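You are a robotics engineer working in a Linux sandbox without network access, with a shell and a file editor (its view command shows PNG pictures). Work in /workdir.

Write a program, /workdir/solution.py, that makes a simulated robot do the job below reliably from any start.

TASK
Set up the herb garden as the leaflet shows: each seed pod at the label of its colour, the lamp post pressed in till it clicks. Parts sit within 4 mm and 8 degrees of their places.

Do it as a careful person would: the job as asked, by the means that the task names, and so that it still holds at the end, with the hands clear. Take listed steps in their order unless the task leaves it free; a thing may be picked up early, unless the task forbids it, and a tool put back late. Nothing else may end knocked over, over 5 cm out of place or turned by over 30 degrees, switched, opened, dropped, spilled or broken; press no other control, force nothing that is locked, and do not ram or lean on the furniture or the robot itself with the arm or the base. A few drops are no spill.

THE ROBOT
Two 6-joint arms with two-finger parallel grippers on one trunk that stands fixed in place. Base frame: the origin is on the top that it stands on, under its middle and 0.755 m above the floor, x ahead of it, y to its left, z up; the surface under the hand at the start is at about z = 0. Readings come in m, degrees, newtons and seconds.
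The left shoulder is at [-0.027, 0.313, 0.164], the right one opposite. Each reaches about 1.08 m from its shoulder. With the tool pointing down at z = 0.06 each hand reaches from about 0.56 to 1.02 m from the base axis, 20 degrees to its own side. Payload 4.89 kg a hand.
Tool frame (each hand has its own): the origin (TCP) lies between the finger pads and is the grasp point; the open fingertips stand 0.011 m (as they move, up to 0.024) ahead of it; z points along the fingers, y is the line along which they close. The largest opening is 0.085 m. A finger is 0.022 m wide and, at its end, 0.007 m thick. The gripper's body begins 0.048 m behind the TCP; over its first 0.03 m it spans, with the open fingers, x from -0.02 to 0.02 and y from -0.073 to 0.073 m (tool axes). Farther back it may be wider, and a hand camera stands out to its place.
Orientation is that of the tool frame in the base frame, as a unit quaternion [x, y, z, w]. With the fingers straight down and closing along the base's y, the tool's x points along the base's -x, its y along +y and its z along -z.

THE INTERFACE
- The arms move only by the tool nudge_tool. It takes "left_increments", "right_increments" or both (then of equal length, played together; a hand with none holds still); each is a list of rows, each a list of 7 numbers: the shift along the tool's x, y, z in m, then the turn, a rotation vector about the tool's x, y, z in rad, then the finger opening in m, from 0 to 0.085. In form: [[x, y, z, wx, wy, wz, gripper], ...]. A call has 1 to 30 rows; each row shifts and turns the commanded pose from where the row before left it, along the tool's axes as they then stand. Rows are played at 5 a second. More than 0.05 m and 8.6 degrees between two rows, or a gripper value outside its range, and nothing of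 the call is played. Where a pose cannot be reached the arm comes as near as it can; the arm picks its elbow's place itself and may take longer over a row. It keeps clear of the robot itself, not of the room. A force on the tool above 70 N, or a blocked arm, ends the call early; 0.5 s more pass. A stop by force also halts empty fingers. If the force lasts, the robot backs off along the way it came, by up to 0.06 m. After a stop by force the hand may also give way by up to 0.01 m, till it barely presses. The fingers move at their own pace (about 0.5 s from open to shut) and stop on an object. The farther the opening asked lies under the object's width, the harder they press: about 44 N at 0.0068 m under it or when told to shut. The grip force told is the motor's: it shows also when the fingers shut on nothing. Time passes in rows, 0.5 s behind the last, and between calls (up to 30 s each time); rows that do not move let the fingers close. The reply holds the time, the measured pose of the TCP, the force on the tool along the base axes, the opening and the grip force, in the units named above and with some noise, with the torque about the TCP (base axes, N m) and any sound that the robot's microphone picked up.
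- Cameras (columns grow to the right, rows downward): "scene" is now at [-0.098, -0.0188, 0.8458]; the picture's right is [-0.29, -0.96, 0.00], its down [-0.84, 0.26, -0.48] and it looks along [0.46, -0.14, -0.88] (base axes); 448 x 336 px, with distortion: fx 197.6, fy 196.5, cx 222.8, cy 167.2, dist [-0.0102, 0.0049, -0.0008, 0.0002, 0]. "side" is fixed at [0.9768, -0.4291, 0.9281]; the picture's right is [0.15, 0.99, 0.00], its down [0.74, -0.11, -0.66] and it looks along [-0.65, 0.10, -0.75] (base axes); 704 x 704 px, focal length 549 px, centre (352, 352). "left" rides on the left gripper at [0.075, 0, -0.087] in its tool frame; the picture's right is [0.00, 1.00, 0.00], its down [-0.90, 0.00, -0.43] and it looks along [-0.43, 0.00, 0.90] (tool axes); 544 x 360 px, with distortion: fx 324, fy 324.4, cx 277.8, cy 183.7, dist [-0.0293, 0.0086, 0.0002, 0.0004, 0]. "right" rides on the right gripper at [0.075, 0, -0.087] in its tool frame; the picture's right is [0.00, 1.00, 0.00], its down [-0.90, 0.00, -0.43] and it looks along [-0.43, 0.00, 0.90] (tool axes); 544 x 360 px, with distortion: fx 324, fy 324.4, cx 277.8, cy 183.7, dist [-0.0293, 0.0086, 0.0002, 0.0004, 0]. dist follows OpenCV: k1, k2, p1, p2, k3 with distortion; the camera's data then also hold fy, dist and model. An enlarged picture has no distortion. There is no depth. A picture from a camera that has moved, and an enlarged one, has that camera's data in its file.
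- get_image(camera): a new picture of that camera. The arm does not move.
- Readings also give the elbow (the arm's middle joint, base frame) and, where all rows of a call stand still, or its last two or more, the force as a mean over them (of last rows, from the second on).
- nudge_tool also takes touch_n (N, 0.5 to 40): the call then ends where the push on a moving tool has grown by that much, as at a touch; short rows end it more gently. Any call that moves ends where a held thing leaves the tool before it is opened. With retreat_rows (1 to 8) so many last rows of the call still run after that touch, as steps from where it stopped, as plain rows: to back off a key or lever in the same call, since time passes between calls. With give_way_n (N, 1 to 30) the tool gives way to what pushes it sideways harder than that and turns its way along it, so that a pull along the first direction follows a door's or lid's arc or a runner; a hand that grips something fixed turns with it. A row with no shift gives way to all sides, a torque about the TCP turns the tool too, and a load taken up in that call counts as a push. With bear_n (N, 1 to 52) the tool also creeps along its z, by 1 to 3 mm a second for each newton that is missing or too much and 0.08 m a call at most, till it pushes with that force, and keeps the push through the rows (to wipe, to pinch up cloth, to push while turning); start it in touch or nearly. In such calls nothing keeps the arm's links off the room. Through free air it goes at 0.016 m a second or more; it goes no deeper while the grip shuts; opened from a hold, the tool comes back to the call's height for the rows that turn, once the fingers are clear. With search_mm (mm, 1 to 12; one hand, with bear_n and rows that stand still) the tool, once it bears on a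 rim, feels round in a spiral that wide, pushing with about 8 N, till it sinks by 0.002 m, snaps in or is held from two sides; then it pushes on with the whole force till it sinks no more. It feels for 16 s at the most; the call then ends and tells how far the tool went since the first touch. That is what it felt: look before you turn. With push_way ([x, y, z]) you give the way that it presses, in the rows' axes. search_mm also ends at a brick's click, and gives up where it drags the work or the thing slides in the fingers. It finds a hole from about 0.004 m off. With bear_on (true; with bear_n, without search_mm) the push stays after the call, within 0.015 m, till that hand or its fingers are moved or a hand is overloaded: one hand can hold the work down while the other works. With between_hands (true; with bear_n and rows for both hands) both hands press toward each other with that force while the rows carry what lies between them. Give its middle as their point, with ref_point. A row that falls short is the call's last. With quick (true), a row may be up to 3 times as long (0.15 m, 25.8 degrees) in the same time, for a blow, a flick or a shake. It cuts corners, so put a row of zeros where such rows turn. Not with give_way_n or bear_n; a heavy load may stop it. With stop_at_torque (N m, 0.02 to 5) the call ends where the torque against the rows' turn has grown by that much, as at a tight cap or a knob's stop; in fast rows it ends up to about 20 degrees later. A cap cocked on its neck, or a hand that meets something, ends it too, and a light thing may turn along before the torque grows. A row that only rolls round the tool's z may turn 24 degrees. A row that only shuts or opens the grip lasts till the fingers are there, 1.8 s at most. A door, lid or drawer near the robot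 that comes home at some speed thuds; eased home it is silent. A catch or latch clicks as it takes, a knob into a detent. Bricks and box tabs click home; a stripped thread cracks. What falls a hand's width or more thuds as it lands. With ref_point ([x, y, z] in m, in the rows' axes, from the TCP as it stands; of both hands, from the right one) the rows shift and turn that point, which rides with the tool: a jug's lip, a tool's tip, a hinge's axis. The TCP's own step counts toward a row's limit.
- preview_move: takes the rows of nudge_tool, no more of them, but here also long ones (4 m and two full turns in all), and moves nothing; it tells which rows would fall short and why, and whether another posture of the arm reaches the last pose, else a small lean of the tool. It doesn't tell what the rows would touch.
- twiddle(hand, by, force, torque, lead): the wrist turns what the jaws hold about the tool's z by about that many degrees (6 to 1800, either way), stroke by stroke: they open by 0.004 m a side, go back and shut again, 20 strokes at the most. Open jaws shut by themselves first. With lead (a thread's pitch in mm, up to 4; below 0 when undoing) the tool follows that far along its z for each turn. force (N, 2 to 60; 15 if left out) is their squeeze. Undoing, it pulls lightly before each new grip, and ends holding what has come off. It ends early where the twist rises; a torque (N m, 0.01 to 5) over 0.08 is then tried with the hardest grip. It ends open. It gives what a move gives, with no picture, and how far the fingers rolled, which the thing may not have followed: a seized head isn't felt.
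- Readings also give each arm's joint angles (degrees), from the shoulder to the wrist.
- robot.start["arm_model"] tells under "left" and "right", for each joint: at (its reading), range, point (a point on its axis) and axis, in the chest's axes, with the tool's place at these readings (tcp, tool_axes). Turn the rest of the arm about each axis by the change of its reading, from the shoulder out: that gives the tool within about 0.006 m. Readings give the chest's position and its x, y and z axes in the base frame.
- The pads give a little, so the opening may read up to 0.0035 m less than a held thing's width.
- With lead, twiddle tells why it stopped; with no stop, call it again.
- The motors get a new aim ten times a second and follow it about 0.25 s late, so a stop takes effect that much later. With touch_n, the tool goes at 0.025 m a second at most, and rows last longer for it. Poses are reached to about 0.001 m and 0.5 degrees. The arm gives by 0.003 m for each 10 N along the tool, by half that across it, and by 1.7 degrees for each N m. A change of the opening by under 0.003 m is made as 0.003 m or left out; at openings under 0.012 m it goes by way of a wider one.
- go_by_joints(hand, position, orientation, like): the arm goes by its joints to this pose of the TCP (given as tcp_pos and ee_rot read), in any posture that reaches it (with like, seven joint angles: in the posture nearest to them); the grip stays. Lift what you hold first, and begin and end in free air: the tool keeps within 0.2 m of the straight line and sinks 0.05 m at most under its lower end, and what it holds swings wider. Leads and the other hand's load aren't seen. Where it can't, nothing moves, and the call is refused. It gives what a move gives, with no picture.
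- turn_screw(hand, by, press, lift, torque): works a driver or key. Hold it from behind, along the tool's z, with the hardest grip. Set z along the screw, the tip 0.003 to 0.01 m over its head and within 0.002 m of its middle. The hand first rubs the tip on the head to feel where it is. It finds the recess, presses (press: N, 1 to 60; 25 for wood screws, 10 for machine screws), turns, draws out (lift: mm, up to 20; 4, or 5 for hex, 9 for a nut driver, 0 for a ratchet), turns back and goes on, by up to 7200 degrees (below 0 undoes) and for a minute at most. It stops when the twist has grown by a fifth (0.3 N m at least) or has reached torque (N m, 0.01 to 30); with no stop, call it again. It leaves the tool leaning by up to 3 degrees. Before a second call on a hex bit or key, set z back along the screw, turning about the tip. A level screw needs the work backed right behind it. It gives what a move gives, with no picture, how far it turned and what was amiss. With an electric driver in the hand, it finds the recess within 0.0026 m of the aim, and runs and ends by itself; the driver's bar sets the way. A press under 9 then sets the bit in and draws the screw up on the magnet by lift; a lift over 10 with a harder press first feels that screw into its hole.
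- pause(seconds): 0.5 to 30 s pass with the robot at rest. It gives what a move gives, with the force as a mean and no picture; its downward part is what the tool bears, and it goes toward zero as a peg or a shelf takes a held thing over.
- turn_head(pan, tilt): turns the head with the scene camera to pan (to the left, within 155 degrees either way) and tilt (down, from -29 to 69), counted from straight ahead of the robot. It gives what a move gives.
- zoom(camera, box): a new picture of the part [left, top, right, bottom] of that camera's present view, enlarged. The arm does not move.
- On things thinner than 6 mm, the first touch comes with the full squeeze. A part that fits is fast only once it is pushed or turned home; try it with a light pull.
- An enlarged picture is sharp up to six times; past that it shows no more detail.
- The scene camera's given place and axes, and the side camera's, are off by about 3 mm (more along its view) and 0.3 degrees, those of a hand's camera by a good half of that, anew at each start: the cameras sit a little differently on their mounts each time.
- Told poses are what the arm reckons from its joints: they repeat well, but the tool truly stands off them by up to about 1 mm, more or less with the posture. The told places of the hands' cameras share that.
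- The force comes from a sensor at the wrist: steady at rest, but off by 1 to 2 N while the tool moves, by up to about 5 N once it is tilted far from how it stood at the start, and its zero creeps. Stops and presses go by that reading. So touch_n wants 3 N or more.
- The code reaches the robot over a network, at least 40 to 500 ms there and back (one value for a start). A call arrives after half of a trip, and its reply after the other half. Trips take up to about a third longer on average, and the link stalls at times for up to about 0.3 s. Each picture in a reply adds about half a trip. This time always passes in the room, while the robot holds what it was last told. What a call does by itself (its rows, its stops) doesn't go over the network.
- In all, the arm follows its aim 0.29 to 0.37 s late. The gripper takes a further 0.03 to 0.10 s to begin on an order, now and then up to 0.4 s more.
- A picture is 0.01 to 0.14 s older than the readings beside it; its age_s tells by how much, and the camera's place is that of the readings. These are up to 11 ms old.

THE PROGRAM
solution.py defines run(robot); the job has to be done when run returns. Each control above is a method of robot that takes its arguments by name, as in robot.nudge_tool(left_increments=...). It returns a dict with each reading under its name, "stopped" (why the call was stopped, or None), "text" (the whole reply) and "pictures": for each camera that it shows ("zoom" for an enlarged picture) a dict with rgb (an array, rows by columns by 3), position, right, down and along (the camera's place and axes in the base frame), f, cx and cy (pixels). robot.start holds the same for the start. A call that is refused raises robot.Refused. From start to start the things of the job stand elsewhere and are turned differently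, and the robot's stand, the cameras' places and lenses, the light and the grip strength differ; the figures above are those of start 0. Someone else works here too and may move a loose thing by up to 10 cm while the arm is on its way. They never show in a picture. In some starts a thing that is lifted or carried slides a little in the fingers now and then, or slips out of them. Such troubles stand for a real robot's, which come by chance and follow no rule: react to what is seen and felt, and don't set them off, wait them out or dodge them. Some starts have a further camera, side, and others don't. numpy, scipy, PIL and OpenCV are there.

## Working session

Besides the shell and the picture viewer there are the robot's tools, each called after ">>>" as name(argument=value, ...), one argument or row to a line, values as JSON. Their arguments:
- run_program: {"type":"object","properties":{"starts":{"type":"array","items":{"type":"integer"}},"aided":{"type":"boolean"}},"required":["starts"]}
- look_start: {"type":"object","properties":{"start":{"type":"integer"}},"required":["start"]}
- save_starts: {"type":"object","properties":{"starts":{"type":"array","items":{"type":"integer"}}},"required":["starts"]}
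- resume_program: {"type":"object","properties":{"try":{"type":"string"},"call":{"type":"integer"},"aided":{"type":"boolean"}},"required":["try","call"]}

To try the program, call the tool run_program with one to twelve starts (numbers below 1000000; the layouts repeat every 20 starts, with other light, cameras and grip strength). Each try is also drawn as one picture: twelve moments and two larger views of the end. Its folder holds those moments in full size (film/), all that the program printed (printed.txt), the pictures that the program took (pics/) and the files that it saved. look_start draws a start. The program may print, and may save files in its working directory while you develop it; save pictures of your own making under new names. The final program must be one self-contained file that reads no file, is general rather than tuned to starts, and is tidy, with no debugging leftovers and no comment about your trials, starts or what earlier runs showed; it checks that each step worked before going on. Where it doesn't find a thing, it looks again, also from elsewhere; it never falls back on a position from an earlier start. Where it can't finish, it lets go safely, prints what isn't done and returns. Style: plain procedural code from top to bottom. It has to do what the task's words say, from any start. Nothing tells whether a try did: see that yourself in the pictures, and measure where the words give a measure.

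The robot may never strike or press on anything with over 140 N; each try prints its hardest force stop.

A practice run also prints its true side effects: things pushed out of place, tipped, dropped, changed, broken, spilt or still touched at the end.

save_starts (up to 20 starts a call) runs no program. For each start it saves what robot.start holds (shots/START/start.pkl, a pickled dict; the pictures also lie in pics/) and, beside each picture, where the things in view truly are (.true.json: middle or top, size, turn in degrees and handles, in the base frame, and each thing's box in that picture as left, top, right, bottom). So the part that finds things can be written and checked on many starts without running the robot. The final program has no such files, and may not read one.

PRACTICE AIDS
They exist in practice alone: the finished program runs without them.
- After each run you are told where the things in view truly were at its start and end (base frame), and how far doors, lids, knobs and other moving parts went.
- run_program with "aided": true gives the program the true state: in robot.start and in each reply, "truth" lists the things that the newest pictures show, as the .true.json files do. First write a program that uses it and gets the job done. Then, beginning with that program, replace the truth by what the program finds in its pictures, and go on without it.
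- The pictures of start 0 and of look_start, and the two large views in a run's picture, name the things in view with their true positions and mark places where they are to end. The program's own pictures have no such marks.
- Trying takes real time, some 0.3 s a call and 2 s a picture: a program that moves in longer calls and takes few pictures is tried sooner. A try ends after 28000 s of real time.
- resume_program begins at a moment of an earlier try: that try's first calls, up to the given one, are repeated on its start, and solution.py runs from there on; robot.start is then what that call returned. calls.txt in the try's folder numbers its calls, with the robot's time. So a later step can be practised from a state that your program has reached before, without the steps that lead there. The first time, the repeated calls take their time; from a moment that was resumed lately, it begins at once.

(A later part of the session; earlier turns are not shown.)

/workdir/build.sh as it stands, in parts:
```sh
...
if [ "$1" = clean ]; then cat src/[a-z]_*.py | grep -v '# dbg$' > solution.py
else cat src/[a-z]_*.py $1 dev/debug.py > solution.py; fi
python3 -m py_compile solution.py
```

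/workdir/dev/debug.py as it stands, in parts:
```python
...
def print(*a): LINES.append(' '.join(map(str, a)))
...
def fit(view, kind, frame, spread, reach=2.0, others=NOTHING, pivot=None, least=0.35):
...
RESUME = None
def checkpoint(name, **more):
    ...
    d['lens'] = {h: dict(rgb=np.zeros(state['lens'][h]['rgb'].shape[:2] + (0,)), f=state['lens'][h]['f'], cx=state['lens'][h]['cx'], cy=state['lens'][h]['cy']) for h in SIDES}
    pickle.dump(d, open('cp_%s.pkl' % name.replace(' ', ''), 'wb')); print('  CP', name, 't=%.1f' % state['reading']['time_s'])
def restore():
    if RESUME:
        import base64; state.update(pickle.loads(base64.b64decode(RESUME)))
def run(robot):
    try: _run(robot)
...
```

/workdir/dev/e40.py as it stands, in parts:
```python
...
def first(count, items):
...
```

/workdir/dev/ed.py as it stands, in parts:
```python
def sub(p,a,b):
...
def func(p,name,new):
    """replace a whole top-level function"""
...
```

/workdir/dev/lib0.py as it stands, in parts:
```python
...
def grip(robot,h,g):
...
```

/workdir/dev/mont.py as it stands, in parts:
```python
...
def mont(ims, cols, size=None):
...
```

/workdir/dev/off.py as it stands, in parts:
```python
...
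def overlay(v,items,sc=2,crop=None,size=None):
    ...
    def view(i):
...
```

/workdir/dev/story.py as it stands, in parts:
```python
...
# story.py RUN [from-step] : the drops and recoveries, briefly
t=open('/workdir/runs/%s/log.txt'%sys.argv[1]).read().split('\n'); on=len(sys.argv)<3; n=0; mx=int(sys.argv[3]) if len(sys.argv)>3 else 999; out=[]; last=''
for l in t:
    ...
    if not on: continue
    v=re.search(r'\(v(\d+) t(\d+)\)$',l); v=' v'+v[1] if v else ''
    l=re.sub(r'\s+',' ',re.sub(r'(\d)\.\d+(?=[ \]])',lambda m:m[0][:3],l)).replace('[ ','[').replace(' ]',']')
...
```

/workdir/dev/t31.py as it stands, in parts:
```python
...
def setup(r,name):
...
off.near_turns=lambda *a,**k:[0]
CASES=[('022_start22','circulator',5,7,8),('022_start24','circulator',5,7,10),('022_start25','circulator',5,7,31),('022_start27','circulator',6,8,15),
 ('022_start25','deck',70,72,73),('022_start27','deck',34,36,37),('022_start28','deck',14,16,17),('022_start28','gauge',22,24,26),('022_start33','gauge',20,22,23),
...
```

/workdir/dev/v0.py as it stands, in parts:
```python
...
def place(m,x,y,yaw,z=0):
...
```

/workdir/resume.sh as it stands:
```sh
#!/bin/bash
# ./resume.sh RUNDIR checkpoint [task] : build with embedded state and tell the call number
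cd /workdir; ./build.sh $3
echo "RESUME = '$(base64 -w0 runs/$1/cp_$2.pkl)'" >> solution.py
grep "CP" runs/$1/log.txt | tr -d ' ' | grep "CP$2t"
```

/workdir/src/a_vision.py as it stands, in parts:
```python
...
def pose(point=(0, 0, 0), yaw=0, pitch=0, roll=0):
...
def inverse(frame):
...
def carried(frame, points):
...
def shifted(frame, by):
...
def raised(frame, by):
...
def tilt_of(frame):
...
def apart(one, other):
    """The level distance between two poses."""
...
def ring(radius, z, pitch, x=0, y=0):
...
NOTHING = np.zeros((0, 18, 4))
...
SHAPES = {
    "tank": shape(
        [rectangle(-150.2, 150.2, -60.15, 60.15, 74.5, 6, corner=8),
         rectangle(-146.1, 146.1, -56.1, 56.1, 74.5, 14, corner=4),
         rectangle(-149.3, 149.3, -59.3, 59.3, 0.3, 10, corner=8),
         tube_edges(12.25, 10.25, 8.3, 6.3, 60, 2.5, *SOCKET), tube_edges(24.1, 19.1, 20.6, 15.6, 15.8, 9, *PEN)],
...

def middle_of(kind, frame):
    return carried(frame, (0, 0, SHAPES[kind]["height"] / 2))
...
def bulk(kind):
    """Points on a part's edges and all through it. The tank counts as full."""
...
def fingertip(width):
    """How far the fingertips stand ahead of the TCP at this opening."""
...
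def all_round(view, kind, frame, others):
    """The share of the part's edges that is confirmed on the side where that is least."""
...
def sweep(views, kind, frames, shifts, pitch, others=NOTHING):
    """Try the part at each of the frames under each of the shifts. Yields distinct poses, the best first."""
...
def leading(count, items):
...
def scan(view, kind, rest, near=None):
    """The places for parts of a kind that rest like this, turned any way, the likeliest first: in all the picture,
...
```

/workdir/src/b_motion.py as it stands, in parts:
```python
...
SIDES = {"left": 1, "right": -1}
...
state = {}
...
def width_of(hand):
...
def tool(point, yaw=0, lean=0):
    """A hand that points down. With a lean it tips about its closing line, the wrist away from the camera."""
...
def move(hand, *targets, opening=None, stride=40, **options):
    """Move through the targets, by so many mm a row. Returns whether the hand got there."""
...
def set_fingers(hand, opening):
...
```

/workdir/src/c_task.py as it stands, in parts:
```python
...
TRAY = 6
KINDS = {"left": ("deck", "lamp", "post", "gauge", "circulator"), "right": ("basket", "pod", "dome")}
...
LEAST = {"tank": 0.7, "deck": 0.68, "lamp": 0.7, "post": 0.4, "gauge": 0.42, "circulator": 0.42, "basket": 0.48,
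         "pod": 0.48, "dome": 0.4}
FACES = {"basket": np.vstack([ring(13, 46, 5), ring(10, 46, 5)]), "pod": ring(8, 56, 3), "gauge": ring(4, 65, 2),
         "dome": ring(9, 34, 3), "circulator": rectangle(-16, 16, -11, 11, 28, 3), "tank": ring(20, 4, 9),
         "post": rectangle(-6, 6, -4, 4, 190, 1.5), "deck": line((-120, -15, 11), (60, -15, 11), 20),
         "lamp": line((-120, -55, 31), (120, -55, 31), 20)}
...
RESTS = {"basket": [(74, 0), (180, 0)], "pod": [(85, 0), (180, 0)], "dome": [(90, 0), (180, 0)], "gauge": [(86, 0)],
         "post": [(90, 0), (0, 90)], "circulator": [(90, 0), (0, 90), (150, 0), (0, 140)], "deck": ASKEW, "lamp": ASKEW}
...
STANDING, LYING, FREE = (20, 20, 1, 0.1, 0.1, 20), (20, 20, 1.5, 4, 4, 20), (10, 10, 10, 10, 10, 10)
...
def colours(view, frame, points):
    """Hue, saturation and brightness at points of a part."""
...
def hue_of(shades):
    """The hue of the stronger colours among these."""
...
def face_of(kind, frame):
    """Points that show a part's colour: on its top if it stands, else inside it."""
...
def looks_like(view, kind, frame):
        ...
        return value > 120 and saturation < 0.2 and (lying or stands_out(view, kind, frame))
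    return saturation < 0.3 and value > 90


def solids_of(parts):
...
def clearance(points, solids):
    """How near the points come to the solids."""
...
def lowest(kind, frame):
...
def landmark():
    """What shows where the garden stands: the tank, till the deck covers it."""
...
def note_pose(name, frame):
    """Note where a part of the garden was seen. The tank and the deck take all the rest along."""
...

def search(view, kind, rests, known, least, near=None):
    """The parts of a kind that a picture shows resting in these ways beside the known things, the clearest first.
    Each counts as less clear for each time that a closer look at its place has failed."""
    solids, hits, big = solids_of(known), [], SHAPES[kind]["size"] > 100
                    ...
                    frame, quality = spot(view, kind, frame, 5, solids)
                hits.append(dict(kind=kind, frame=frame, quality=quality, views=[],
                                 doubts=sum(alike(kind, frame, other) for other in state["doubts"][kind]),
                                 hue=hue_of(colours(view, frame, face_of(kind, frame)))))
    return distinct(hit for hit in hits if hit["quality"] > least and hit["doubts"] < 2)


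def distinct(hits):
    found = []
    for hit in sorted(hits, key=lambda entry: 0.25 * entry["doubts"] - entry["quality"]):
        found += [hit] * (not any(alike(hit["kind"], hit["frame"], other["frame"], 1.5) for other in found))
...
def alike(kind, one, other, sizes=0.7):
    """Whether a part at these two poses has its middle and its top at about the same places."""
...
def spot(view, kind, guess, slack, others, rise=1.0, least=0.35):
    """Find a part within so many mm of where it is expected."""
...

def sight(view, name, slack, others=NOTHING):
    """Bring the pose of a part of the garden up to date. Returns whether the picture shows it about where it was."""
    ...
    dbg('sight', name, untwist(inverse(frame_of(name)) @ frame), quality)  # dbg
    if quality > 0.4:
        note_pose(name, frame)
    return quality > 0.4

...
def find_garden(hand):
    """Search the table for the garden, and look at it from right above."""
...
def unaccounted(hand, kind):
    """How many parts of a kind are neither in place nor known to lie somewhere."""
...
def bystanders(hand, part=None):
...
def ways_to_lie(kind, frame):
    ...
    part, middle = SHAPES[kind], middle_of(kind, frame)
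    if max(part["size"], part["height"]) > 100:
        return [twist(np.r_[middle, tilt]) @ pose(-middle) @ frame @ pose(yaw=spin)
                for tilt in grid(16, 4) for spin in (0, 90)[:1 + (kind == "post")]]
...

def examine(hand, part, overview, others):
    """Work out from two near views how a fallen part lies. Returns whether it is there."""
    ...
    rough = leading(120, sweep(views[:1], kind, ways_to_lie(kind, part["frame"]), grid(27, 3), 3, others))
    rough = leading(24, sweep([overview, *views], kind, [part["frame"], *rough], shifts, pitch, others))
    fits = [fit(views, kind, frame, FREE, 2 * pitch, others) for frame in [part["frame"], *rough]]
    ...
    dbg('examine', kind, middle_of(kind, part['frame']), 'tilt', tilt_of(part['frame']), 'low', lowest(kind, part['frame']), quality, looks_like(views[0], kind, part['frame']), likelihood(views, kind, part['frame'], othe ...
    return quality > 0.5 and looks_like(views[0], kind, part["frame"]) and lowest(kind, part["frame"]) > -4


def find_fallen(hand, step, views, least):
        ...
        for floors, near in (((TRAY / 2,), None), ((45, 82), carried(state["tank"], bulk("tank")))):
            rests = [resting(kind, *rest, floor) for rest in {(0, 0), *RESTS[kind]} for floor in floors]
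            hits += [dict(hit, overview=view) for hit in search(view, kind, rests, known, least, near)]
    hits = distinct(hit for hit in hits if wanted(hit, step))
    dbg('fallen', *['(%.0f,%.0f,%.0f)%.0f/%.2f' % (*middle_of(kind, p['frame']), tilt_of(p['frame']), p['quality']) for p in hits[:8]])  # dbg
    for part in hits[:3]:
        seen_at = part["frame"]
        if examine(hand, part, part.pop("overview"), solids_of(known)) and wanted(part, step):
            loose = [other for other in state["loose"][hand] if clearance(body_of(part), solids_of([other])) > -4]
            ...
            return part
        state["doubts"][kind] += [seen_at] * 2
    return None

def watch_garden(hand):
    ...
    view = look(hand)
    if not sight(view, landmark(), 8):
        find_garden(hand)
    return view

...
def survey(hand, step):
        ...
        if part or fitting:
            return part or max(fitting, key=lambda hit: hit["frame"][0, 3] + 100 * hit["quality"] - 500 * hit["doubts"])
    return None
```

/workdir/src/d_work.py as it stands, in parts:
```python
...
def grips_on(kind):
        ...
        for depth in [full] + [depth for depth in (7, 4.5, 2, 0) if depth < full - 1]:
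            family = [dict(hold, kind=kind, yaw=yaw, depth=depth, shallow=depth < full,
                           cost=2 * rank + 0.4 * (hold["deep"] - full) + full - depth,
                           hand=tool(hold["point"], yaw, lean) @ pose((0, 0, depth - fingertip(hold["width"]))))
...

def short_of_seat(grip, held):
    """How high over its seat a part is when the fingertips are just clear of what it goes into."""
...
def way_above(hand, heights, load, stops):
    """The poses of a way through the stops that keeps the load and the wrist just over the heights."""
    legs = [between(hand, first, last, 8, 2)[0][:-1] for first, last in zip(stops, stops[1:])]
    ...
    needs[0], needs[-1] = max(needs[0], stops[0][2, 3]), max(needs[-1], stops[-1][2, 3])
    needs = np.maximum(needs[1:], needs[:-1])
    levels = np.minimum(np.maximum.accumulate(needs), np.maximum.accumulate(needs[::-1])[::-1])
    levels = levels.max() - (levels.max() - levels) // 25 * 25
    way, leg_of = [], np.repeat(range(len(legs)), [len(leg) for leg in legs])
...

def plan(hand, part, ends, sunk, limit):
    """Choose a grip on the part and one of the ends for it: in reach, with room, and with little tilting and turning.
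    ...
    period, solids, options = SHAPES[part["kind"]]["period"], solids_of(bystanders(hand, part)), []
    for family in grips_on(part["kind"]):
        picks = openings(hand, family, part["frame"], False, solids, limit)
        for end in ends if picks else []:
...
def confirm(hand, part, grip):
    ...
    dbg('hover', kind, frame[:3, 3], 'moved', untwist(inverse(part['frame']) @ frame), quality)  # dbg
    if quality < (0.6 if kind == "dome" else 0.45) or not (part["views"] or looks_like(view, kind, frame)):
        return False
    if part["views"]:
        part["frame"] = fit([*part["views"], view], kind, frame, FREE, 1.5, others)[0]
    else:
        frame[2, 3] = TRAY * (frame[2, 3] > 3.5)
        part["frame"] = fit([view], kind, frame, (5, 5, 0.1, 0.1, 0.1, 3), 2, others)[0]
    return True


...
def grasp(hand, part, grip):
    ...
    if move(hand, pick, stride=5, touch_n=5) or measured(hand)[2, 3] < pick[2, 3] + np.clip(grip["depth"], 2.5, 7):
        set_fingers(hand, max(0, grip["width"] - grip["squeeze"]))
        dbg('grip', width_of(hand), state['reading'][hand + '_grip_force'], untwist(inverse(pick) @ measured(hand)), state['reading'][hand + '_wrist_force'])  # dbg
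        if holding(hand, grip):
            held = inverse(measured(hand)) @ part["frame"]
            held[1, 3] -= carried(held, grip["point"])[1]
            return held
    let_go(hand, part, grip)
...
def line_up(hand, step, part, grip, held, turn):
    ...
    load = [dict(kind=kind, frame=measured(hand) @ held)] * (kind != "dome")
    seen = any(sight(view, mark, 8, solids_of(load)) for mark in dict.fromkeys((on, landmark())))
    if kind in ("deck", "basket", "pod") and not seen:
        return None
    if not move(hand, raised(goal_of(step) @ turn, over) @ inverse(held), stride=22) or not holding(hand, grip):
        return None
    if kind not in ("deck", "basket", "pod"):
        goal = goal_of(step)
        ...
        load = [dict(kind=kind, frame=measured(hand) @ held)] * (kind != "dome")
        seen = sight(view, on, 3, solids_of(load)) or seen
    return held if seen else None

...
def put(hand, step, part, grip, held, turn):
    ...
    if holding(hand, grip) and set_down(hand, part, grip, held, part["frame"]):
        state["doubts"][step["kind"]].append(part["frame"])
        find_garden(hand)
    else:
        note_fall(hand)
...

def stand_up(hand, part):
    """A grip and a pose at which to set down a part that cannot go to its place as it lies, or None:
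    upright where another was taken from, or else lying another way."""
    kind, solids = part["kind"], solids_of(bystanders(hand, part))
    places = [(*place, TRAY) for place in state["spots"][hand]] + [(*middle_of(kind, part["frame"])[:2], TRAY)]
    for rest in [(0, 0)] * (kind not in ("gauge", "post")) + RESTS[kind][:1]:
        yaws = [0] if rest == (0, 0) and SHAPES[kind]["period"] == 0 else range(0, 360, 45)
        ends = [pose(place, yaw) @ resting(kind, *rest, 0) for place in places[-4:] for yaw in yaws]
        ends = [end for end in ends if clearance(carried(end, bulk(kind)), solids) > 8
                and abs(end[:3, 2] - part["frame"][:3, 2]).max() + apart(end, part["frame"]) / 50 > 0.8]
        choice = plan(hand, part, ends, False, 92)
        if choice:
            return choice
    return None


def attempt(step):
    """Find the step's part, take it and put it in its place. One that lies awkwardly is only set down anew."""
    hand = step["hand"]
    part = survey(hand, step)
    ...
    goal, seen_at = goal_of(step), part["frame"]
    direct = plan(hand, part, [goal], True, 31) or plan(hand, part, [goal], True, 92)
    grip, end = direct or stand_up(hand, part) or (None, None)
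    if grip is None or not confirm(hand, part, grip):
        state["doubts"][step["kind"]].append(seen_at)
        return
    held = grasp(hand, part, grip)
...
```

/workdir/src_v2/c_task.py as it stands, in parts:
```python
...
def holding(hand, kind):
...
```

```bash
cd /workdir/dev; cat > e44.py <<'E'
from ed import *
sub('c','''    return quality > 0.5 and looks_like(views[0], kind, part["frame"]) and lowest(kind, part["frame"]) > -4
''','''    return (quality > 0.45 and sum(all_round(view, kind, part["frame"], others) for view in views) > 0.1
            and looks_like(views[0], kind, part["frame"]) and lowest(kind, part["frame"]) > -4)
''')
sub('c','''                hits.append(dict(kind=kind, frame=frame, quality=quality, views=[],
                                 doubts=sum(alike(kind, frame, other) for other in state["doubts"][kind]),
                                 hue=hue_of(colours(view, frame, face_of(kind, frame)))))
    return distinct(hit for hit in hits if hit["quality"] > least and hit["doubts"] < 2)
''','''                doubts = sum(alike(kind, frame, other) for other in state["doubts"][kind])
                if quality > least and doubts < 2:
                    hits.append(dict(kind=kind, frame=frame, overview=view, views=[],
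                                     merit=quality + 0.5 * all_round(view, kind, frame, solids) - 0.5 * doubts,
                                     hue=hue_of(colours(view, frame, face_of(kind, frame)))))
    return distinct(hits)
''')
sub('c','''key=lambda entry: 0.25 * entry["doubts"] - entry["quality"]):''','''key=lambda entry: -entry["merit"]):''')
sub('c','''def distinct(hits):
''','''def distinct(hits):
    """The best hit at each place."""
''')
sub('c','''hits += [dict(hit, overview=view) for hit in search(view, kind, rests, known, least, near)]''','''hits += search(view, kind, rests, known, least, near)''')
sub('c','''if examine(hand, part, part.pop("overview"), solids_of(known))''','''if examine(hand, part, solids_of(known))''')
sub('c','''def examine(hand, part, overview, others):''','''def examine(hand, part, others):''')
sub('c','''sweep([overview, *views], kind''','''sweep([part["overview"], *views], kind''')
sub('c','''hit["frame"][0, 3] + 100 * hit["quality"] - 500 * hit["doubts"])''','''hit["frame"][0, 3] + 300 * hit["merit"])''')
s=open('/workdir/src/c_task.py').read().replace("p['quality']","p['merit']"); open('/workdir/src/c_task.py','w').write(s)
sub('c','''    return saturation < 0.3 and value > 90
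''','''    if kind == "dome":
        return saturation < 0.4 and value > 80 and np.percentile(shades[:, 2], 10) > 0.7 * value
    return saturation < 0.3 and value > 90
''')
sub('c','''def sight(view, name, slack, others=NOTHING):''','''def sight(view, name, slack, others=NOTHING, least=0.4):''')
sub('c','''    if quality > 0.4:
        note_pose(name, frame)
    return quality > 0.4''','''    if quality > least:
        note_pose(name, frame)
    return quality > least''')
sub('c','''    if not sight(view, landmark(), 8):
        find_garden(hand)
    return view''','''    if not sight(view, landmark(), 8, least=LEAST[landmark()]):
        find_garden(hand)
    return view''')
func('c','resting','''
def resting(kind, frame, floor):
    """A part's pose when it lies turned like the frame on a floor of that height, with its middle over the origin."""
    return shifted(frame, (*-middle_of(kind, frame)[:2], floor - lowest(kind, frame)))
''')
sub('c','''resting(kind, *rest, floor) for rest''','''resting(kind, pose((0, 0, 0), 0, *rest), floor) for rest''')
sub('d','''    needs = np.maximum(needs[1:], needs[:-1])
    levels = np.minimum(np.maximum.accumulate(needs), np.maximum.accumulate(needs[::-1])[::-1])
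''','''    levels = np.maximum.accumulate(needs)[1:]
''')
sub('d','''that keeps the load and the wrist just over the heights."""''','''that rises just enough to keep the load and the wrist over the heights."""''')
sub('d','''    seen = any(sight(view, mark, 8, solids_of(load)) for mark in dict.fromkeys((on, landmark())))
    if kind in ("deck", "basket", "pod") and not seen:
        return None
    if not move(hand, raised(goal_of(step) @ turn, over) @ inverse(held), stride=22) or not holding(hand, grip):
        return None
''','''    if not any(sight(view, mark, 8, solids_of(load)) for mark in dict.fromkeys((on, landmark()))):
        return None
    if not move(hand, raised(goal_of(step) @ turn, over) @ inverse(held), stride=5, touch_n=8) or not holding(hand, grip):
        return None
''')
sub('d','''        seen = sight(view, on, 3, solids_of(load)) or seen
    return held if seen else None''','''        sight(view, on, 3, solids_of(load))
    return held''')
sub('d','''        state["doubts"][step["kind"]].append(part["frame"])
        find_garden(hand)
''','''        state["doubts"][step["kind"]].append(part["frame"])
''')
sub('d','''def short_of_seat(grip, held):''','''def pinches(part):
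    """Makeshift grips from above on a small part, across whatever it offers, each in a family of its own."""
    kind, families = part["kind"], []
    for yaw, lean in itertools.product(range(0, 360, 15), (0, 15, -15, 30, -30)):
        at = inverse(part["frame"]) @ tool(middle_of(kind, part["frame"]), yaw, lean)
        x, y, _ = carried(inverse(at), bulk(kind)).T
        low, high = y[abs(x) < 13].min(), y[abs(x) < 13].max()
        hold = hold_at(carried(at, (0, (low + high) / 2, 0)), 6, round(high - low), 4, 4)
        at = at @ pose((0, (low + high) / 2, 6 - fingertip(hold["width"])))
        families.append([dict(hold, kind=kind, yaw=0, depth=6, shallow=False, makeshift=True, cost=(high - low) / 10, hand=at)])
    return families


def short_of_seat(grip, held):''')
sub('d','''yaw=yaw, depth=depth, shallow=depth < full,
''','''yaw=yaw, depth=depth, shallow=depth < full, makeshift=False,
''')
sub('d','''def plan(hand, part, ends, sunk, limit):''','''def plan(hand, part, families, ends, sunk, limit):''')
sub('d','''    for family in grips_on(part["kind"]):
        picks''','''    for family in families:
        picks''')
sub('d','''        set_fingers(hand, max(0, grip["width"] - grip["squeeze"]))
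''','''        set_fingers(hand, max(0, grip["width"] - grip["squeeze"]))
        if grip["makeshift"]:
            while state["reading"][hand + "_grip_force"] < 12 and state["opening"][hand] > 14:
                set_fingers(hand, state["opening"][hand] - 3.5)
            grip["width"] = width_of(hand) + 1
''')
func('d','stand_up','''
def stand_up(hand, part):
    """A grip and a pose at which to set down a part that cannot go to its place as it lies, or None:
    upright where another was taken from, or else lying another way, or else just where there is more room."""
    kind, solids = part["kind"], solids_of(bystanders(hand, part))
    places = [(*place, 0) for place in state["spots"][hand][-3:]] + [(*middle_of(kind, part["frame"])[:2], 0)]
    choices = [(pose(), grips_on(kind))] * (kind not in ("gauge", "post"))
    choices += [(pose((0, 0, 0), 0, *RESTS[kind][0]), grips_on(kind))]
    choices += [(part["frame"], pinches(part))] if is_small(kind) else []
    for rest, families in choices:
        yaws = [0] if tilt_of(rest) < 1 and SHAPES[kind]["period"] == 0 else range(0, 360, 45)
        ends = [pose(place, yaw) @ resting(kind, rest, TRAY) for place in places for yaw in yaws]
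        ends = [end for end in ends if clearance(carried(end, bulk(kind)), solids) > 8
                and abs(end[:3, 2] - part["frame"][:3, 2]).max() + apart(end, part["frame"]) / 50 > 0.8]
        choice = plan(hand, part, families, ends, False, 92)
        if choice:
            return choice
    return None
''')
sub('d','''    direct = plan(hand, part, [goal], True, 31) or plan(hand, part, [goal], True, 92)
''','''    families = grips_on(step["kind"])
    direct = plan(hand, part, families, [goal], True, 31) or plan(hand, part, families, [goal], True, 92)
''')
sub('d','''    if quality < (0.6 if kind == "dome" else 0.45) or not (part["views"] or looks_like(view, kind, frame)):
        return False
    if part["views"]:
        part["frame"] = fit([*part["views"], view], kind, frame, FREE, 1.5, others)[0]
    else:
        frame[2, 3] = TRAY * (frame[2, 3] > 3.5)
        part["frame"] = fit([view], kind, frame, (5, 5, 0.1, 0.1, 0.1, 3), 2, others)[0]
    return True
''','''    if part["views"]:
        part["frame"] = fit([*part["views"], view], kind, frame, FREE, 1.5, others)[0]
        return quality > 0.4
    frame[2, 3] = TRAY * (frame[2, 3] > 3.5)
    part["frame"] = fit([view], kind, frame, (5, 5, 0.1, 0.1, 0.1, 3), 2, others)[0]
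    return quality > (0.6 if kind == "dome" else 0.45) and looks_like(view, kind, frame)
''')
sub('a','''def middle_of(kind, frame):''','''def is_small(kind):
    return max(SHAPES[kind]["size"], SHAPES[kind]["height"]) < 100


def middle_of(kind, frame):''')
sub('c','''    if max(part["size"], part["height"]) > 100:
''','''    if not is_small(kind):
''')
sub('dev/debug.py','''    pickle.dump(d, open(''','''    d['loose'] = {h: [dict(p, overview=None, views=[]) for p in state['loose'][h]] for h in SIDES}
    if state['in order']: d['in order'] = [dict(eye=v['eye'], f=v['f'], centre=v['centre'], smooth=cv2.imencode('.jpg', np.uint8(v['smooth']), [cv2.IMWRITE_JPEG_QUALITY, 97])[1]) for v in state['in order']]
    pickle.dump(d, open(''')
sub('dev/debug.py','''state.update(pickle.loads(base64.b64decode(RESUME)))
''','''state.update({'in order': None}); state.update(pickle.loads(base64.b64decode(RESUME)))
        for v in state['in order'] or []: v['smooth'] = np.float32(cv2.imdecode(v['smooth'], 1))
''')
E
python3 e44.py; cd ..; ./build.sh; grep -h "sight deck" runs/021_start*/log.txt | awk '{print $(NF-2)}' | sort -n | awk '{a[NR]=$1} END{print NR,a[1],a[5],a[int(NR/10)],a[int(NR/2)]}'
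```

```text
84 0.76 0.78 0.79 0.91
```

```bash
cd /workdir/dev; cat > e45.py <<'E'
from ed import *
sub('c','''def search(view, kind, rests, known, least, near=None):
    """The parts of a kind that a picture shows resting in these ways beside the known things, the clearest first.
    Each counts as less clear for each time that a closer look at its place has failed."""''','''def search(view, kind, rests, known, least, near=None):
    """The parts of a kind that a picture shows resting in these ways beside the known things, the clearest first.
    A place counts for less where a try has failed before."""''')
sub('c','''doubts = sum(alike(kind, frame, other) for other in state["doubts"][kind])''','''doubts = sum(alike(kind, frame, other) for other in state["doubts"][kind, len(rests) > 1])''')
sub('c','''        state["doubts"][kind] += [seen_at] * 2
''','''        state["doubts"][kind, True] += [seen_at] * 2
''')
sub('d','''        state["doubts"][step["kind"]].append(part["frame"])
''','''        doubt(part, part["frame"])
''')
sub('d','''        state["doubts"][step["kind"]].append(seen_at)
''','''        doubt(part, seen_at)
''')
sub('c','''def distinct(hits):''','''def doubt(part, frame):
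    """Note a failed try on a part at this pose. Those taken for standing and for fallen are kept apart."""
    state["doubts"][part["kind"], bool(part["views"])].append(frame)


def distinct(hits):''')
sub('d','''and looks_like(view, kind, frame)
''','''and looks_like(view, kind, part["frame"])
''')
E
python3 e45.py; cat > t33.py <<'E'
from t31 import *
for r in sys.argv[1:]:
    lines=open('/workdir/runs/%s/log.txt'%r).read().split('\n'); name=None
    for l in lines:
        if l and l[0].islower(): name=l.replace(' ','')
        elif '. seen' in l and name:
            if name in ('circulator','gauge','basket1','basket5','pod2','dome1','dome4','post'):
                try: view,V,L,step=setup(r,name)
                except Exception: continue
                hand=step['hand']; v=view(int(re.search(r'\(v(\d+)',l)[1])); loose=state['loose'][hand]; t=time.time()
                for kind in KINDS[hand]:
                    if unaccounted(hand, kind) > 0:
                        loose += search(v, kind, [pose((0, 0, TRAY))], bystanders(hand), LEAST[kind])[:unaccounted(hand, kind)]
                old=[(m[0],float(m[1]),float(m[2])) for m in re.findall(r'(\w+)\((-?\d+),(-?\d+)\)',l)]
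                new=[(p['kind'][:3],*p['frame'][:2,3]) for p in loose]
                same=lambda a,B: any(a[0]==b[0] and np.hypot(a[1]-b[1],a[2]-b[2])<4 for b in B)
                print(r[-7:],name,'miss',{k:unaccounted(hand,k) for k in KINDS[hand] if unaccounted(hand,k)},'lost',[a for a in old if not same(a,new)],'new',[(a[0],round(a[1]),round(a[2])) for a in new if not same(a,old)],'min %.2f'%min([p['merit'] for p in loose] or [0]),'%.0fs'%(time.time()-t))
            name=None
E
python3 t33.py 021_start0 021_start1 021_start3 022_start25 022_start33 > ../tmp/o1.txt 2>&1 & python3 t33.py 021_start6 021_start9 021_start10 022_start27 022_start28 > ../tmp/o2.txt 2>&1; wait; cat ../tmp/o1.txt ../tmp/o2.txt | grep -v "miss {} lost \[\] new \[\]"; cat ../tmp/o1.txt ../tmp/o2.txt | awk '{print $(NF-1)}' | sort -n | head -8 | tr '\n' ' '; cat ../tmp/o1.txt ../tmp/o2.txt | awk '{s+=$NF} END{print NR,s/NR}'
```

```text
_start0 basket1 miss {} lost [] new [('dom', 439, -551)] min 0.51 1s
_start1 dome1 miss {} lost [] new [('dom', 503, -550)] min 0.61 1s
_start3 dome1 miss {} lost [] new [('dom', 362, -277)] min 0.58 1s
_start3 dome4 miss {} lost [('dom', 377.0, -544.0)] new [('dom', 376, -549)] min 0.57 0s
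start25 basket5 miss {} lost [('dom', 246.0, -379.0)] new [('bas', 247, -380), ('dom', 440, -550)] min 0.64 1s
start33 basket1 miss {} lost [] new [('bas', 245, -380), ('dom', 439, -550)] min 0.50 2s
_start6 basket5 miss {} lost [] new [('bas', 248, -380)] min 0.61 1s
_start6 pod2 miss {'pod': 1} lost [('pod', 313.0, -465.0)] new [('dom', 313, -549)] min 0.62 1s
_start6 dome1 miss {} lost [] new [('dom', 441, -550)] min 0.60 1s
_start9 basket5 miss {} lost [] new [('bas', 248, -381)] min 0.65 1s
start10 basket1 miss {} lost [] new [('dom', 504, -549)] min 0.57 2s
start10 basket5 miss {} lost [] new [('dom', 376, -549)] min 0.57 2s
start10 pod2 miss {} lost [] new [('dom', 440, -549)] min 0.64 1s
start10 dome1 miss {} lost [] new [('dom', 440, -549)] min 0.51 1s
start27 basket1 miss {} lost [] new [('dom', 438, -550)] min 0.50 1s
start28 basket5 miss {'basket': 1} lost [] new [] min 0.69 1s
0.48 0.48 0.50 0.50 0.50 0.51 0.51 0.56 71 2.6338
```

```bash
cd /workdir/dev; cat > t34.py <<'E'
from t31 import *
r='021_start6'; view,V,L,step=setup(r,'pod2')
t=open('/workdir/runs/%s/log.txt'%r).read(); l=[l for l in t[t.index('\npod 2'):].split('\n') if '. seen' in l][0]; print(l)
v=view(int(re.search(r'\(v(\d+)',l)[1]))
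rs=list(scan(v,'pod',pose((0,0,6))))
for i,f in enumerate(rs):
    if np.hypot(f[0,3]-313,f[1,3]+465)<20:
        g,q=fit([v],'pod',f,STANDING,3.5); print(i,f[:3,3],g[:3,3],q,looks_like(v,'pod',g))
g,q=fit([v],'pod',pose((312.5,-465,6)),STANDING,1.5); print(g[:3,3],q,looks_like(v,'pod',g),np.median(colours(v,g,FACES['pod']),0),colours(v,g,ring(1.5,56,1))[:,2].mean())
E
python3 t34.py
```

```text
  . seen pod(504,-465)0.88 pod(376,-465)0.86 pod(248,-465)0.70 pod(313,-465)0.67 dom(248,-549)0.63 dom(440,-550)0.54 dom(376,-550)0.52 dom(504,-550)0.50 (v49 t393)
3 [ 309. -465.    6.] [ 306.94 -465.15    5.94] 0.41836734693877553 False
8 [ 330. -468.    6.] [ 327.85 -471.04    5.98] 0.35443037974683544 True
[ 312.53 -465.21    5.95] 0.673469387755102 True [282.86   0.31 195.04] 96.65324
```

```bash
cd /workdir/dev; cat > e46.py <<'E'
from ed import *
func('c','search','''
def search(view, kind, rests, known, least, near=None):
    """The parts of a kind that a picture shows resting in these ways beside the known things, the clearest first.
    A place counts for less where a try has failed before."""
    solids, hits, big = solids_of(known), [], SHAPES[kind]["size"] > 100
    core = np.vstack([FACES[kind][:, :3] - (0, 0, 2), (0, 0, 2)])
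    for rest in rests:
        upright = tilt_of(rest) < 1
        free = (rough for rough in scan(view, kind, rest, near) if clearance(carried(rough, core), solids) > 0)
        for rough in leading(8 if big else 40, free):
            frame, quality = fit([view], kind, rough, STANDING if upright else LYING, 9 if big else 3.5)
            if quality < least - 0.15:
                continue
            frame, quality = spot(view, kind, frame, 7, solids) if upright else fit([view], kind, frame, LYING, 1, solids)
            doubts = sum(alike(kind, frame, other) for other in state["doubts"][kind, len(rests) > 1])
            if quality > least and doubts < 2 and looks_like(view, kind, frame):
                hits.append(dict(kind=kind, frame=frame, overview=view, views=[],
                                 merit=quality + 0.5 * all_round(view, kind, frame, solids) - 0.5 * doubts,
                                 hue=hue_of(colours(view, frame, face_of(kind, frame)))))
    return distinct(hits)
''')
E
python3 e46.py; python3 t33.py 021_start0 021_start1 021_start3 022_start25 022_start33 > ../tmp/o1.txt 2>&1 & python3 t33.py 021_start6 021_start9 021_start10 022_start27 022_start28 > ../tmp/o2.txt 2>&1; wait; cat ../tmp/o1.txt ../tmp/o2.txt | grep -v "miss {} lost \[\]"; cat ../tmp/o1.txt ../tmp/o2.txt | awk '{print $(NF-1)}' | sort -n | head -8 | tr '\n' ' '; cat ../tmp/o1.txt ../tmp/o2.txt | awk '{s+=$NF} END{print NR,s/NR}'; grep -n "basket 5" -A30 ../runs/022_start28/log.txt | cut -c1-160 | grep -v "seen" | head -30; grep -c . ../runs/022_start28/calls.txt; grep CP ../runs/022_start28/log.txt | tail -2
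```

```text
_start3 dome4 miss {} lost [('dom', 377.0, -544.0)] new [('dom', 376, -549)] min 0.57 1s
start25 basket5 miss {} lost [('dom', 246.0, -379.0)] new [('bas', 247, -380), ('dom', 440, -550)] min 0.64 2s
start10 basket5 miss {'pod': 1} lost [('pod', 312.0, -465.0)] new [('dom', 376, -549)] min 0.56 2s
start27 basket5 miss {} lost [('dom', 373.0, -550.0)] new [('dom', 379, -553)] min 0.51 2s
start28 basket5 miss {'basket': 1} lost [] new [] min 0.66 2s
0.48 0.48 0.48 0.50 0.50 0.51 0.55 0.55 71 3.47887
179:basket 5
182-  . fallen (v77 t816)
184-  . fallen (381,-224,20)75/0.54 (v78 t833)
185-  . examine basket [ 381.5  -224.63   19.13] tilt 76.05 low 0.89 0.72 True (v79 t851)
186-  . examine basket [ 381.41 -224.68   18.36] tilt 75.96 low 0.15 0.69 True (v80 t856)
187-  . no plan 0 31 0 (v80 t856)
188-  . no plan 0 92 0 (v80 t856)
189-  . no plan 0 92 0 (v80 t856)
190-  . no plan 0 92 0 (v80 t856)
193-  . fallen (500,-159,99)75/0.51 (v82 t869)
194-  . examine basket [ 499.66 -163.18  121.83] tilt 78.97 low 102.84 0.31 False (v83 t886)
196-  . fallen (381,-224,20)75/0.55 (v84 t890)
197-  . examine basket [ 381.49 -224.5    18.64] tilt 75.97 low 0.45 0.7 True (v85 t911)
198-  . examine basket [ 381.48 -224.45   17.94] tilt 75.84 low -0.23 0.66 True (v86 t916)
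199-  . no plan 0 31 0 (v86 t916)
200-  . no plan 0 92 0 (v86 t916)
201-  . no plan 0 92 0 (v86 t916)
202-  . no plan 0 92 0 (v86 t916)
205-  . fallen (v88 t929)
207-  . fallen (v89 t946)
209-  . fallen (v90 t967)
--
219:Stopped: the basket 5 was not found.
220:Not done: basket 5, pod 1, pod 2, pod 3, pod 4, pod 5, dome 1, dome 2, dome 3, dome 4, dome 5, post, lamp
379
  CP basket 3 t=594.4
  CP basket 4 t=805.6
```

```bash
cd /workdir/dev; sed -i "s/r='021_start6'/r='021_start10'/; s/'pod2'/'basket5'/; s/npod 2/nbasket 5/" t34.py; cat >> t34.py <<'E'
for i,f in enumerate(rs):
    if np.hypot(f[0,3]-313,f[1,3]+465)<20:
        g,q=fit([v],'pod',f,STANDING,3.5); g2,q2=spot(v,'pod',g,7,NOTHING); print(g2[:3,3],q2,looks_like(v,'pod',g2))
g,q=fit([v],'pod',pose((312.5,-465,6)),STANDING,1.5)
cv2.imwrite('/workdir/tmp/a.png',mont([overlay(v,[('pod',g)],sc=8,crop=90,size=400),overlay(v,[('pod',fit([v],'pod',rs[4],STANDING,3.5)[0])],sc=8,crop=90,size=400)],2))
E
python3 t34.py
```

```text
  . seen bas(247,-380)0.66 pod(504,-464)0.85 pod(376,-464)0.85 pod(440,-464)0.82 pod(247,-465)0.69 pod(312,-465)0.48 dom(248,-549)0.62 dom(312,-549)0.57 dom(504,-549)0.49 dom(440,-550)0.48 (v41 t306)
4 [ 309. -465.    6.] [ 312.19 -464.78    5.91] 0.4845360824742268 True
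10 [ 330. -468.    6.] [ 328.56 -470.24    6.  ] 0.31645569620253167 True
[ 312.22 -464.8     5.91] 0.4742268041237113 True [279.24   0.31 218.33] 111.642784
[ 312.2  -464.8     5.82] 0.4742268041237113 True
[ 328.37 -470.24    6.01] 0.31645569620253167 True
```

View /workdir/tmp/a.png

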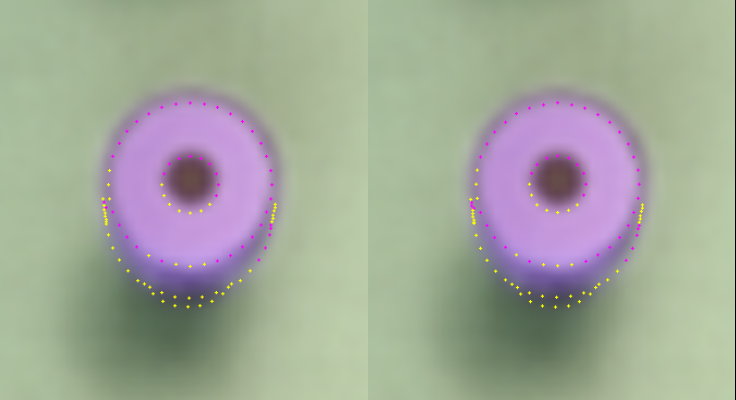

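```bash
cd /workdir; sed -i 's/"pod": 0.48, "dome": 0.4}/"pod": 0.4, "dome": 0.4}/' src/c_task.py; ./resume.sh 022_start28 basket4; grep -n "80[3-7]\.[0-9]" runs/022_start28/calls.txt | cut -c1-120 | head
```

```text
CPbasket4t=805.6
316:316 804.2 s nudge_tool
317:317 805.6 s nudge_tool
318:318 806.0 s zoom
319:319 806.6 s preview_move
```

>>> resume_program(
  try="runs/022_start28",
  call=317,
)

```text
start 28: the program ran to its end; ended at 1712 s after 434 calls; force stops 0; side effects: none; picture: runs/023_start28/film.png
truly, at the start (base frame, m): herb garden tank middle [0.327, -0.118, 0.038], turned -5.0 degrees; water circulator middle [0.25, 0.067, 0.025], turned 0.0 degrees; planting deck middle [0.375, 0.231, 0.019], turned -180.0 degrees; water gauge middle [0.315, 0.067, 0.039], turned -90.0 degrees; net basket middle [0.247, -0.38, 0.03], turned -90.0 degrees; sprouting dome middle [0.247, -0.55, 0.024], turned -90.0 degrees; net basket middle [0.311, -0.38, 0.03], turned -90.0 degrees; sprouting dome middle [0.311, -0.55, 0.024], turned -90.0 degrees; net basket middle [0.375, -0.38, 0.03], turned -90.0 degrees; sprouting dome middle [0.375, -0.55, 0.024], turned -90.0 degrees; net basket middle [0.439, -0.38, 0.03], turned -90.0 degrees; sprouting dome middle [0.439, -0.55, 0.024], turned -90.0 degrees; net basket middle [0.503, -0.38, 0.03], turned -90.0 degrees; sprouting dome middle [0.503, -0.55, 0.024], turned -90.0 degrees; green seed pod middle [0.439, -0.465, 0.034], turned -90.0 degrees; yellow seed pod middle [0.247, -0.465, 0.034], turned -90.0 degrees
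truly, at the end (base frame, m): herb garden tank middle [0.327, -0.118, 0.038], turned -5.0 degrees; water circulator middle [0.231, -0.133, 0.027], turned -5.0 degrees; planting deck middle [0.326, -0.131, 0.082], turned -5.0 degrees; water gauge middle [0.408, -0.151, 0.064], turned 132.0 degrees; net basket middle [0.383, -0.119, 0.071], turned -121.0 degrees; sprouting dome middle [0.384, -0.119, 0.102], turned -95.0 degrees; net basket middle [0.329, -0.114, 0.071], turned -95.0 degrees; sprouting dome middle [0.438, -0.123, 0.102], turned -95.0 degrees; net basket middle [0.271, -0.107, 0.071], turned -95.0 degrees; sprouting dome middle [0.271, -0.107, 0.102], turned -91.0 degrees; net basket middle [0.438, -0.123, 0.071], turned 48.0 degrees; sprouting dome middle [0.329, -0.113, 0.102], turned 2.0 degrees; net basket middle [0.216, -0.102, 0.071], turned -95.0 degrees; sprouting dome middle [0.216, -0.102, 0.102], turned -95.0 degrees; green seed pod middle [0.217, -0.102, 0.079], turned -95.0 degrees; yellow seed pod middle [0.272, -0.107, 0.079], turned -95.0 degrees
The herb garden is set up. | cpu 114 views 105
```

```bash
cd /workdir; sed -n 1,60p runs/023_start28/log.txt | grep -v "^    \[" | cut -c1-190 | head -48; grep -c "slipped" runs/023_start28/log.txt
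```

```text
basket 5
  . sight deck [-0.87 -0.46 -0.01  0.   -0.01 -0.07] 0.96 (v0 t810)
  . seen pod(503,-464)1.31 pod(375,-465)1.15 pod(439,-465)1.13 pod(246,-466)1.03 pod(311,-465)0.92 dom(248,-551)0.96 dom(375,-550)0.91 dom(312,-551)0.83 dom(504,-549)0.77 dom(440,-550)0.62 (
  . fallen (v1 t814)
  . seen pod(503,-464)1.31 pod(375,-465)1.15 pod(439,-465)1.13 pod(246,-466)1.03 pod(311,-465)0.92 dom(248,-551)0.96 dom(375,-550)0.91 dom(312,-551)0.83 dom(504,-549)0.77 dom(440,-550)0.62 (
  . fallen (463,-152,63)79/0.75 (515,-142,63)75/0.50 (v2 t821)
  . examine basket [ 434.51 -125.68   56.19] tilt 11.37 low 30.86 0.23 True 0.03 round 0.0 0.0 (v4 t850)
  . examine basket [ 540.12 -123.85   26.83] tilt 84.05 low 6.63 0.32 False 0.02 round 0.0 0.0 (v6 t860)
  . seen pod(503,-464)1.31 pod(375,-465)1.15 pod(439,-465)1.13 pod(246,-466)1.03 pod(311,-465)0.92 dom(248,-551)0.96 dom(375,-550)0.91 dom(312,-551)0.83 dom(504,-549)0.77 dom(440,-550)0.62 (
  . fallen (381,-224,20)75/0.69 (389,-2,62)69/0.57 (v7 t868)
  . examine basket [ 381.25 -224.64   18.02] tilt 75.98 low -0.2 0.72 True 0.35 round 0.42 0.59 (v9 t891)
  . no plan 0 31 0 (v9 t891)
  . no plan 0 92 0 (v9 t891)
  . no plan 0 92 0 (v9 t891)
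  . no plan 0 92 0 (v9 t891)
  . plan basket at [ 396.94 -241.18   12.33] cost -3.4 depth 6 tilts 15.0 15.0 turns -89.07 -65.31 refused 0 (v9 t891)
  . hover basket [ 397.05 -241.31   12.83] moved [-0.52  0.01 -0.05 -0.29 -0.01  0.07] 0.78 (v10 t907)
  . grip 52.8 18.4 [-0.24  0.17 -0.33  0.21 -0.13 -0.13] [-0.9, -0.9, -0.4] (v10 t914)
  . way [112.] (v10 t914)
  . in hand [ 0.17 -0.22  0.07  0.01  0.01 -0.03] 0.7 (v11 t918)
  . sight deck [ 0.03  0.24 -0.02  0.   -0.01  0.  ] 0.98 (v12 t934)
  . seen pod(503,-464)1.30 pod(375,-465)1.16 pod(439,-464)1.15 pod(246,-466)1.04 pod(311,-466)0.89 dom(247,-551)0.85 dom(376,-550)0.76 dom(312,-550)0.76 dom(440,-549)0.73 dom(504,-549)0.71 (
  . fallen (438,-378,21)76/0.82 (460,-370,21)72/0.43 (v13 t938)
  . examine basket [ 437.81 -379.36   23.64] tilt 75.91 low 5.44 0.69 True 0.33 round 0.44 0.52 (v15 t960)
  . no plan 0 31 0 (v15 t960)
  . plan basket at [ 453.52 -395.87   17.92] cost 1.75 depth 9.24 tilts 45.92 30.0 turns 123.0 158.62 refused 0 (v15 t960)
  . hover basket [ 452.6  -395.69   18.09] moved [ 0.03  0.54  0.79  0.11  0.04 -0.03] 0.86 (v16 t969)
  . grip 42.8 17.2 [ 0.2   0.25  0.09  0.39  0.31 -0.05] [-0.7, -0.4, -0.9] (v16 t976)
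  . way [ 61.  86. 111. 136.] (v16 t976)
  . in hand [ 1.33  0.51  0.15  0.15  0.26 -0.34] 0.67 (v17 t985)
  . sight deck [-0.91 -0.24 -0.01  0.03 -0.02 -0.1 ] 0.89 (v17 t985)
  .   at 30 [-0.51  0.45 29.49  0.3  -0.08  0.12] [1.1, -1.5, 2.1] (v17 t991)
  .   at 12.91 [-0.41  0.37 12.79  0.3  -0.08  0.12] [1.3, -1.4, 2.3] (v17 t993)
  . check [ 0.71 -0.68  0.45 -0.01 -0.01  0.01] 0.89 (v18 t998)
  CP basket 5 t=997.9
pod 1
  . sight deck [ 0.91 -0.08 -0.02  0.   -0.01  0.06] 0.94 (v19 t1007)
  . labels [  88.91   48.42    8.26 -140.44  -68.15] (v19 t1007)
  . sight deck [ 0.05  0.33 -0.02  0.   -0.01  0.03] 0.95 (v20 t1009)
  . seen pod(503,-464)1.30 pod(439,-464)1.17 pod(375,-465)1.13 pod(247,-466)1.05 pod(311,-466)0.89 dom(247,-551)0.92 dom(376,-550)0.87 dom(311,-550)0.84 dom(504,-549)0.77 dom(440,-550)0.57 (
  . plan pod at [ 439.09 -464.29    6.16] cost -8.38 depth 13.0 tilts 0.0 0.03 turns 27.24 -46.99 refused 0 (v21 t1013)
  . hover pod [ 439.02 -464.66    6.63] moved [-0.07 -0.37  0.47 -0.05  0.06  0.  ] 0.98 (v22 t1020)
  . grip 24.8 16.6 [-0.64  0.61 -0.18 -0.07 -0.26 -0.03] [-0.2, -0.5, 0.7] (v22 t1026)
  . way [ 29.  54.  79. 104.] (v22 t1026)
  . in hand [-0.12  0.7  -0.04 -0.01  0.12  0.01] 0.84 (v23 t1036)
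  . sight deck [-0.63  1.03  0.01 -0.01  0.03  0.36] 0.88 (v23 t1036)
  .   at 39 [ 0.59 -0.16 39.15  0.16 -0.19  0.19] [-0.3, -0.7, 0.0] (v23 t1042)
  .   at 12.44 [ 0.53 -0.68 12.35  0.16 -0.19  0.19] [-0.4, -0.8, 0.2] (v23 t1045)
1
```

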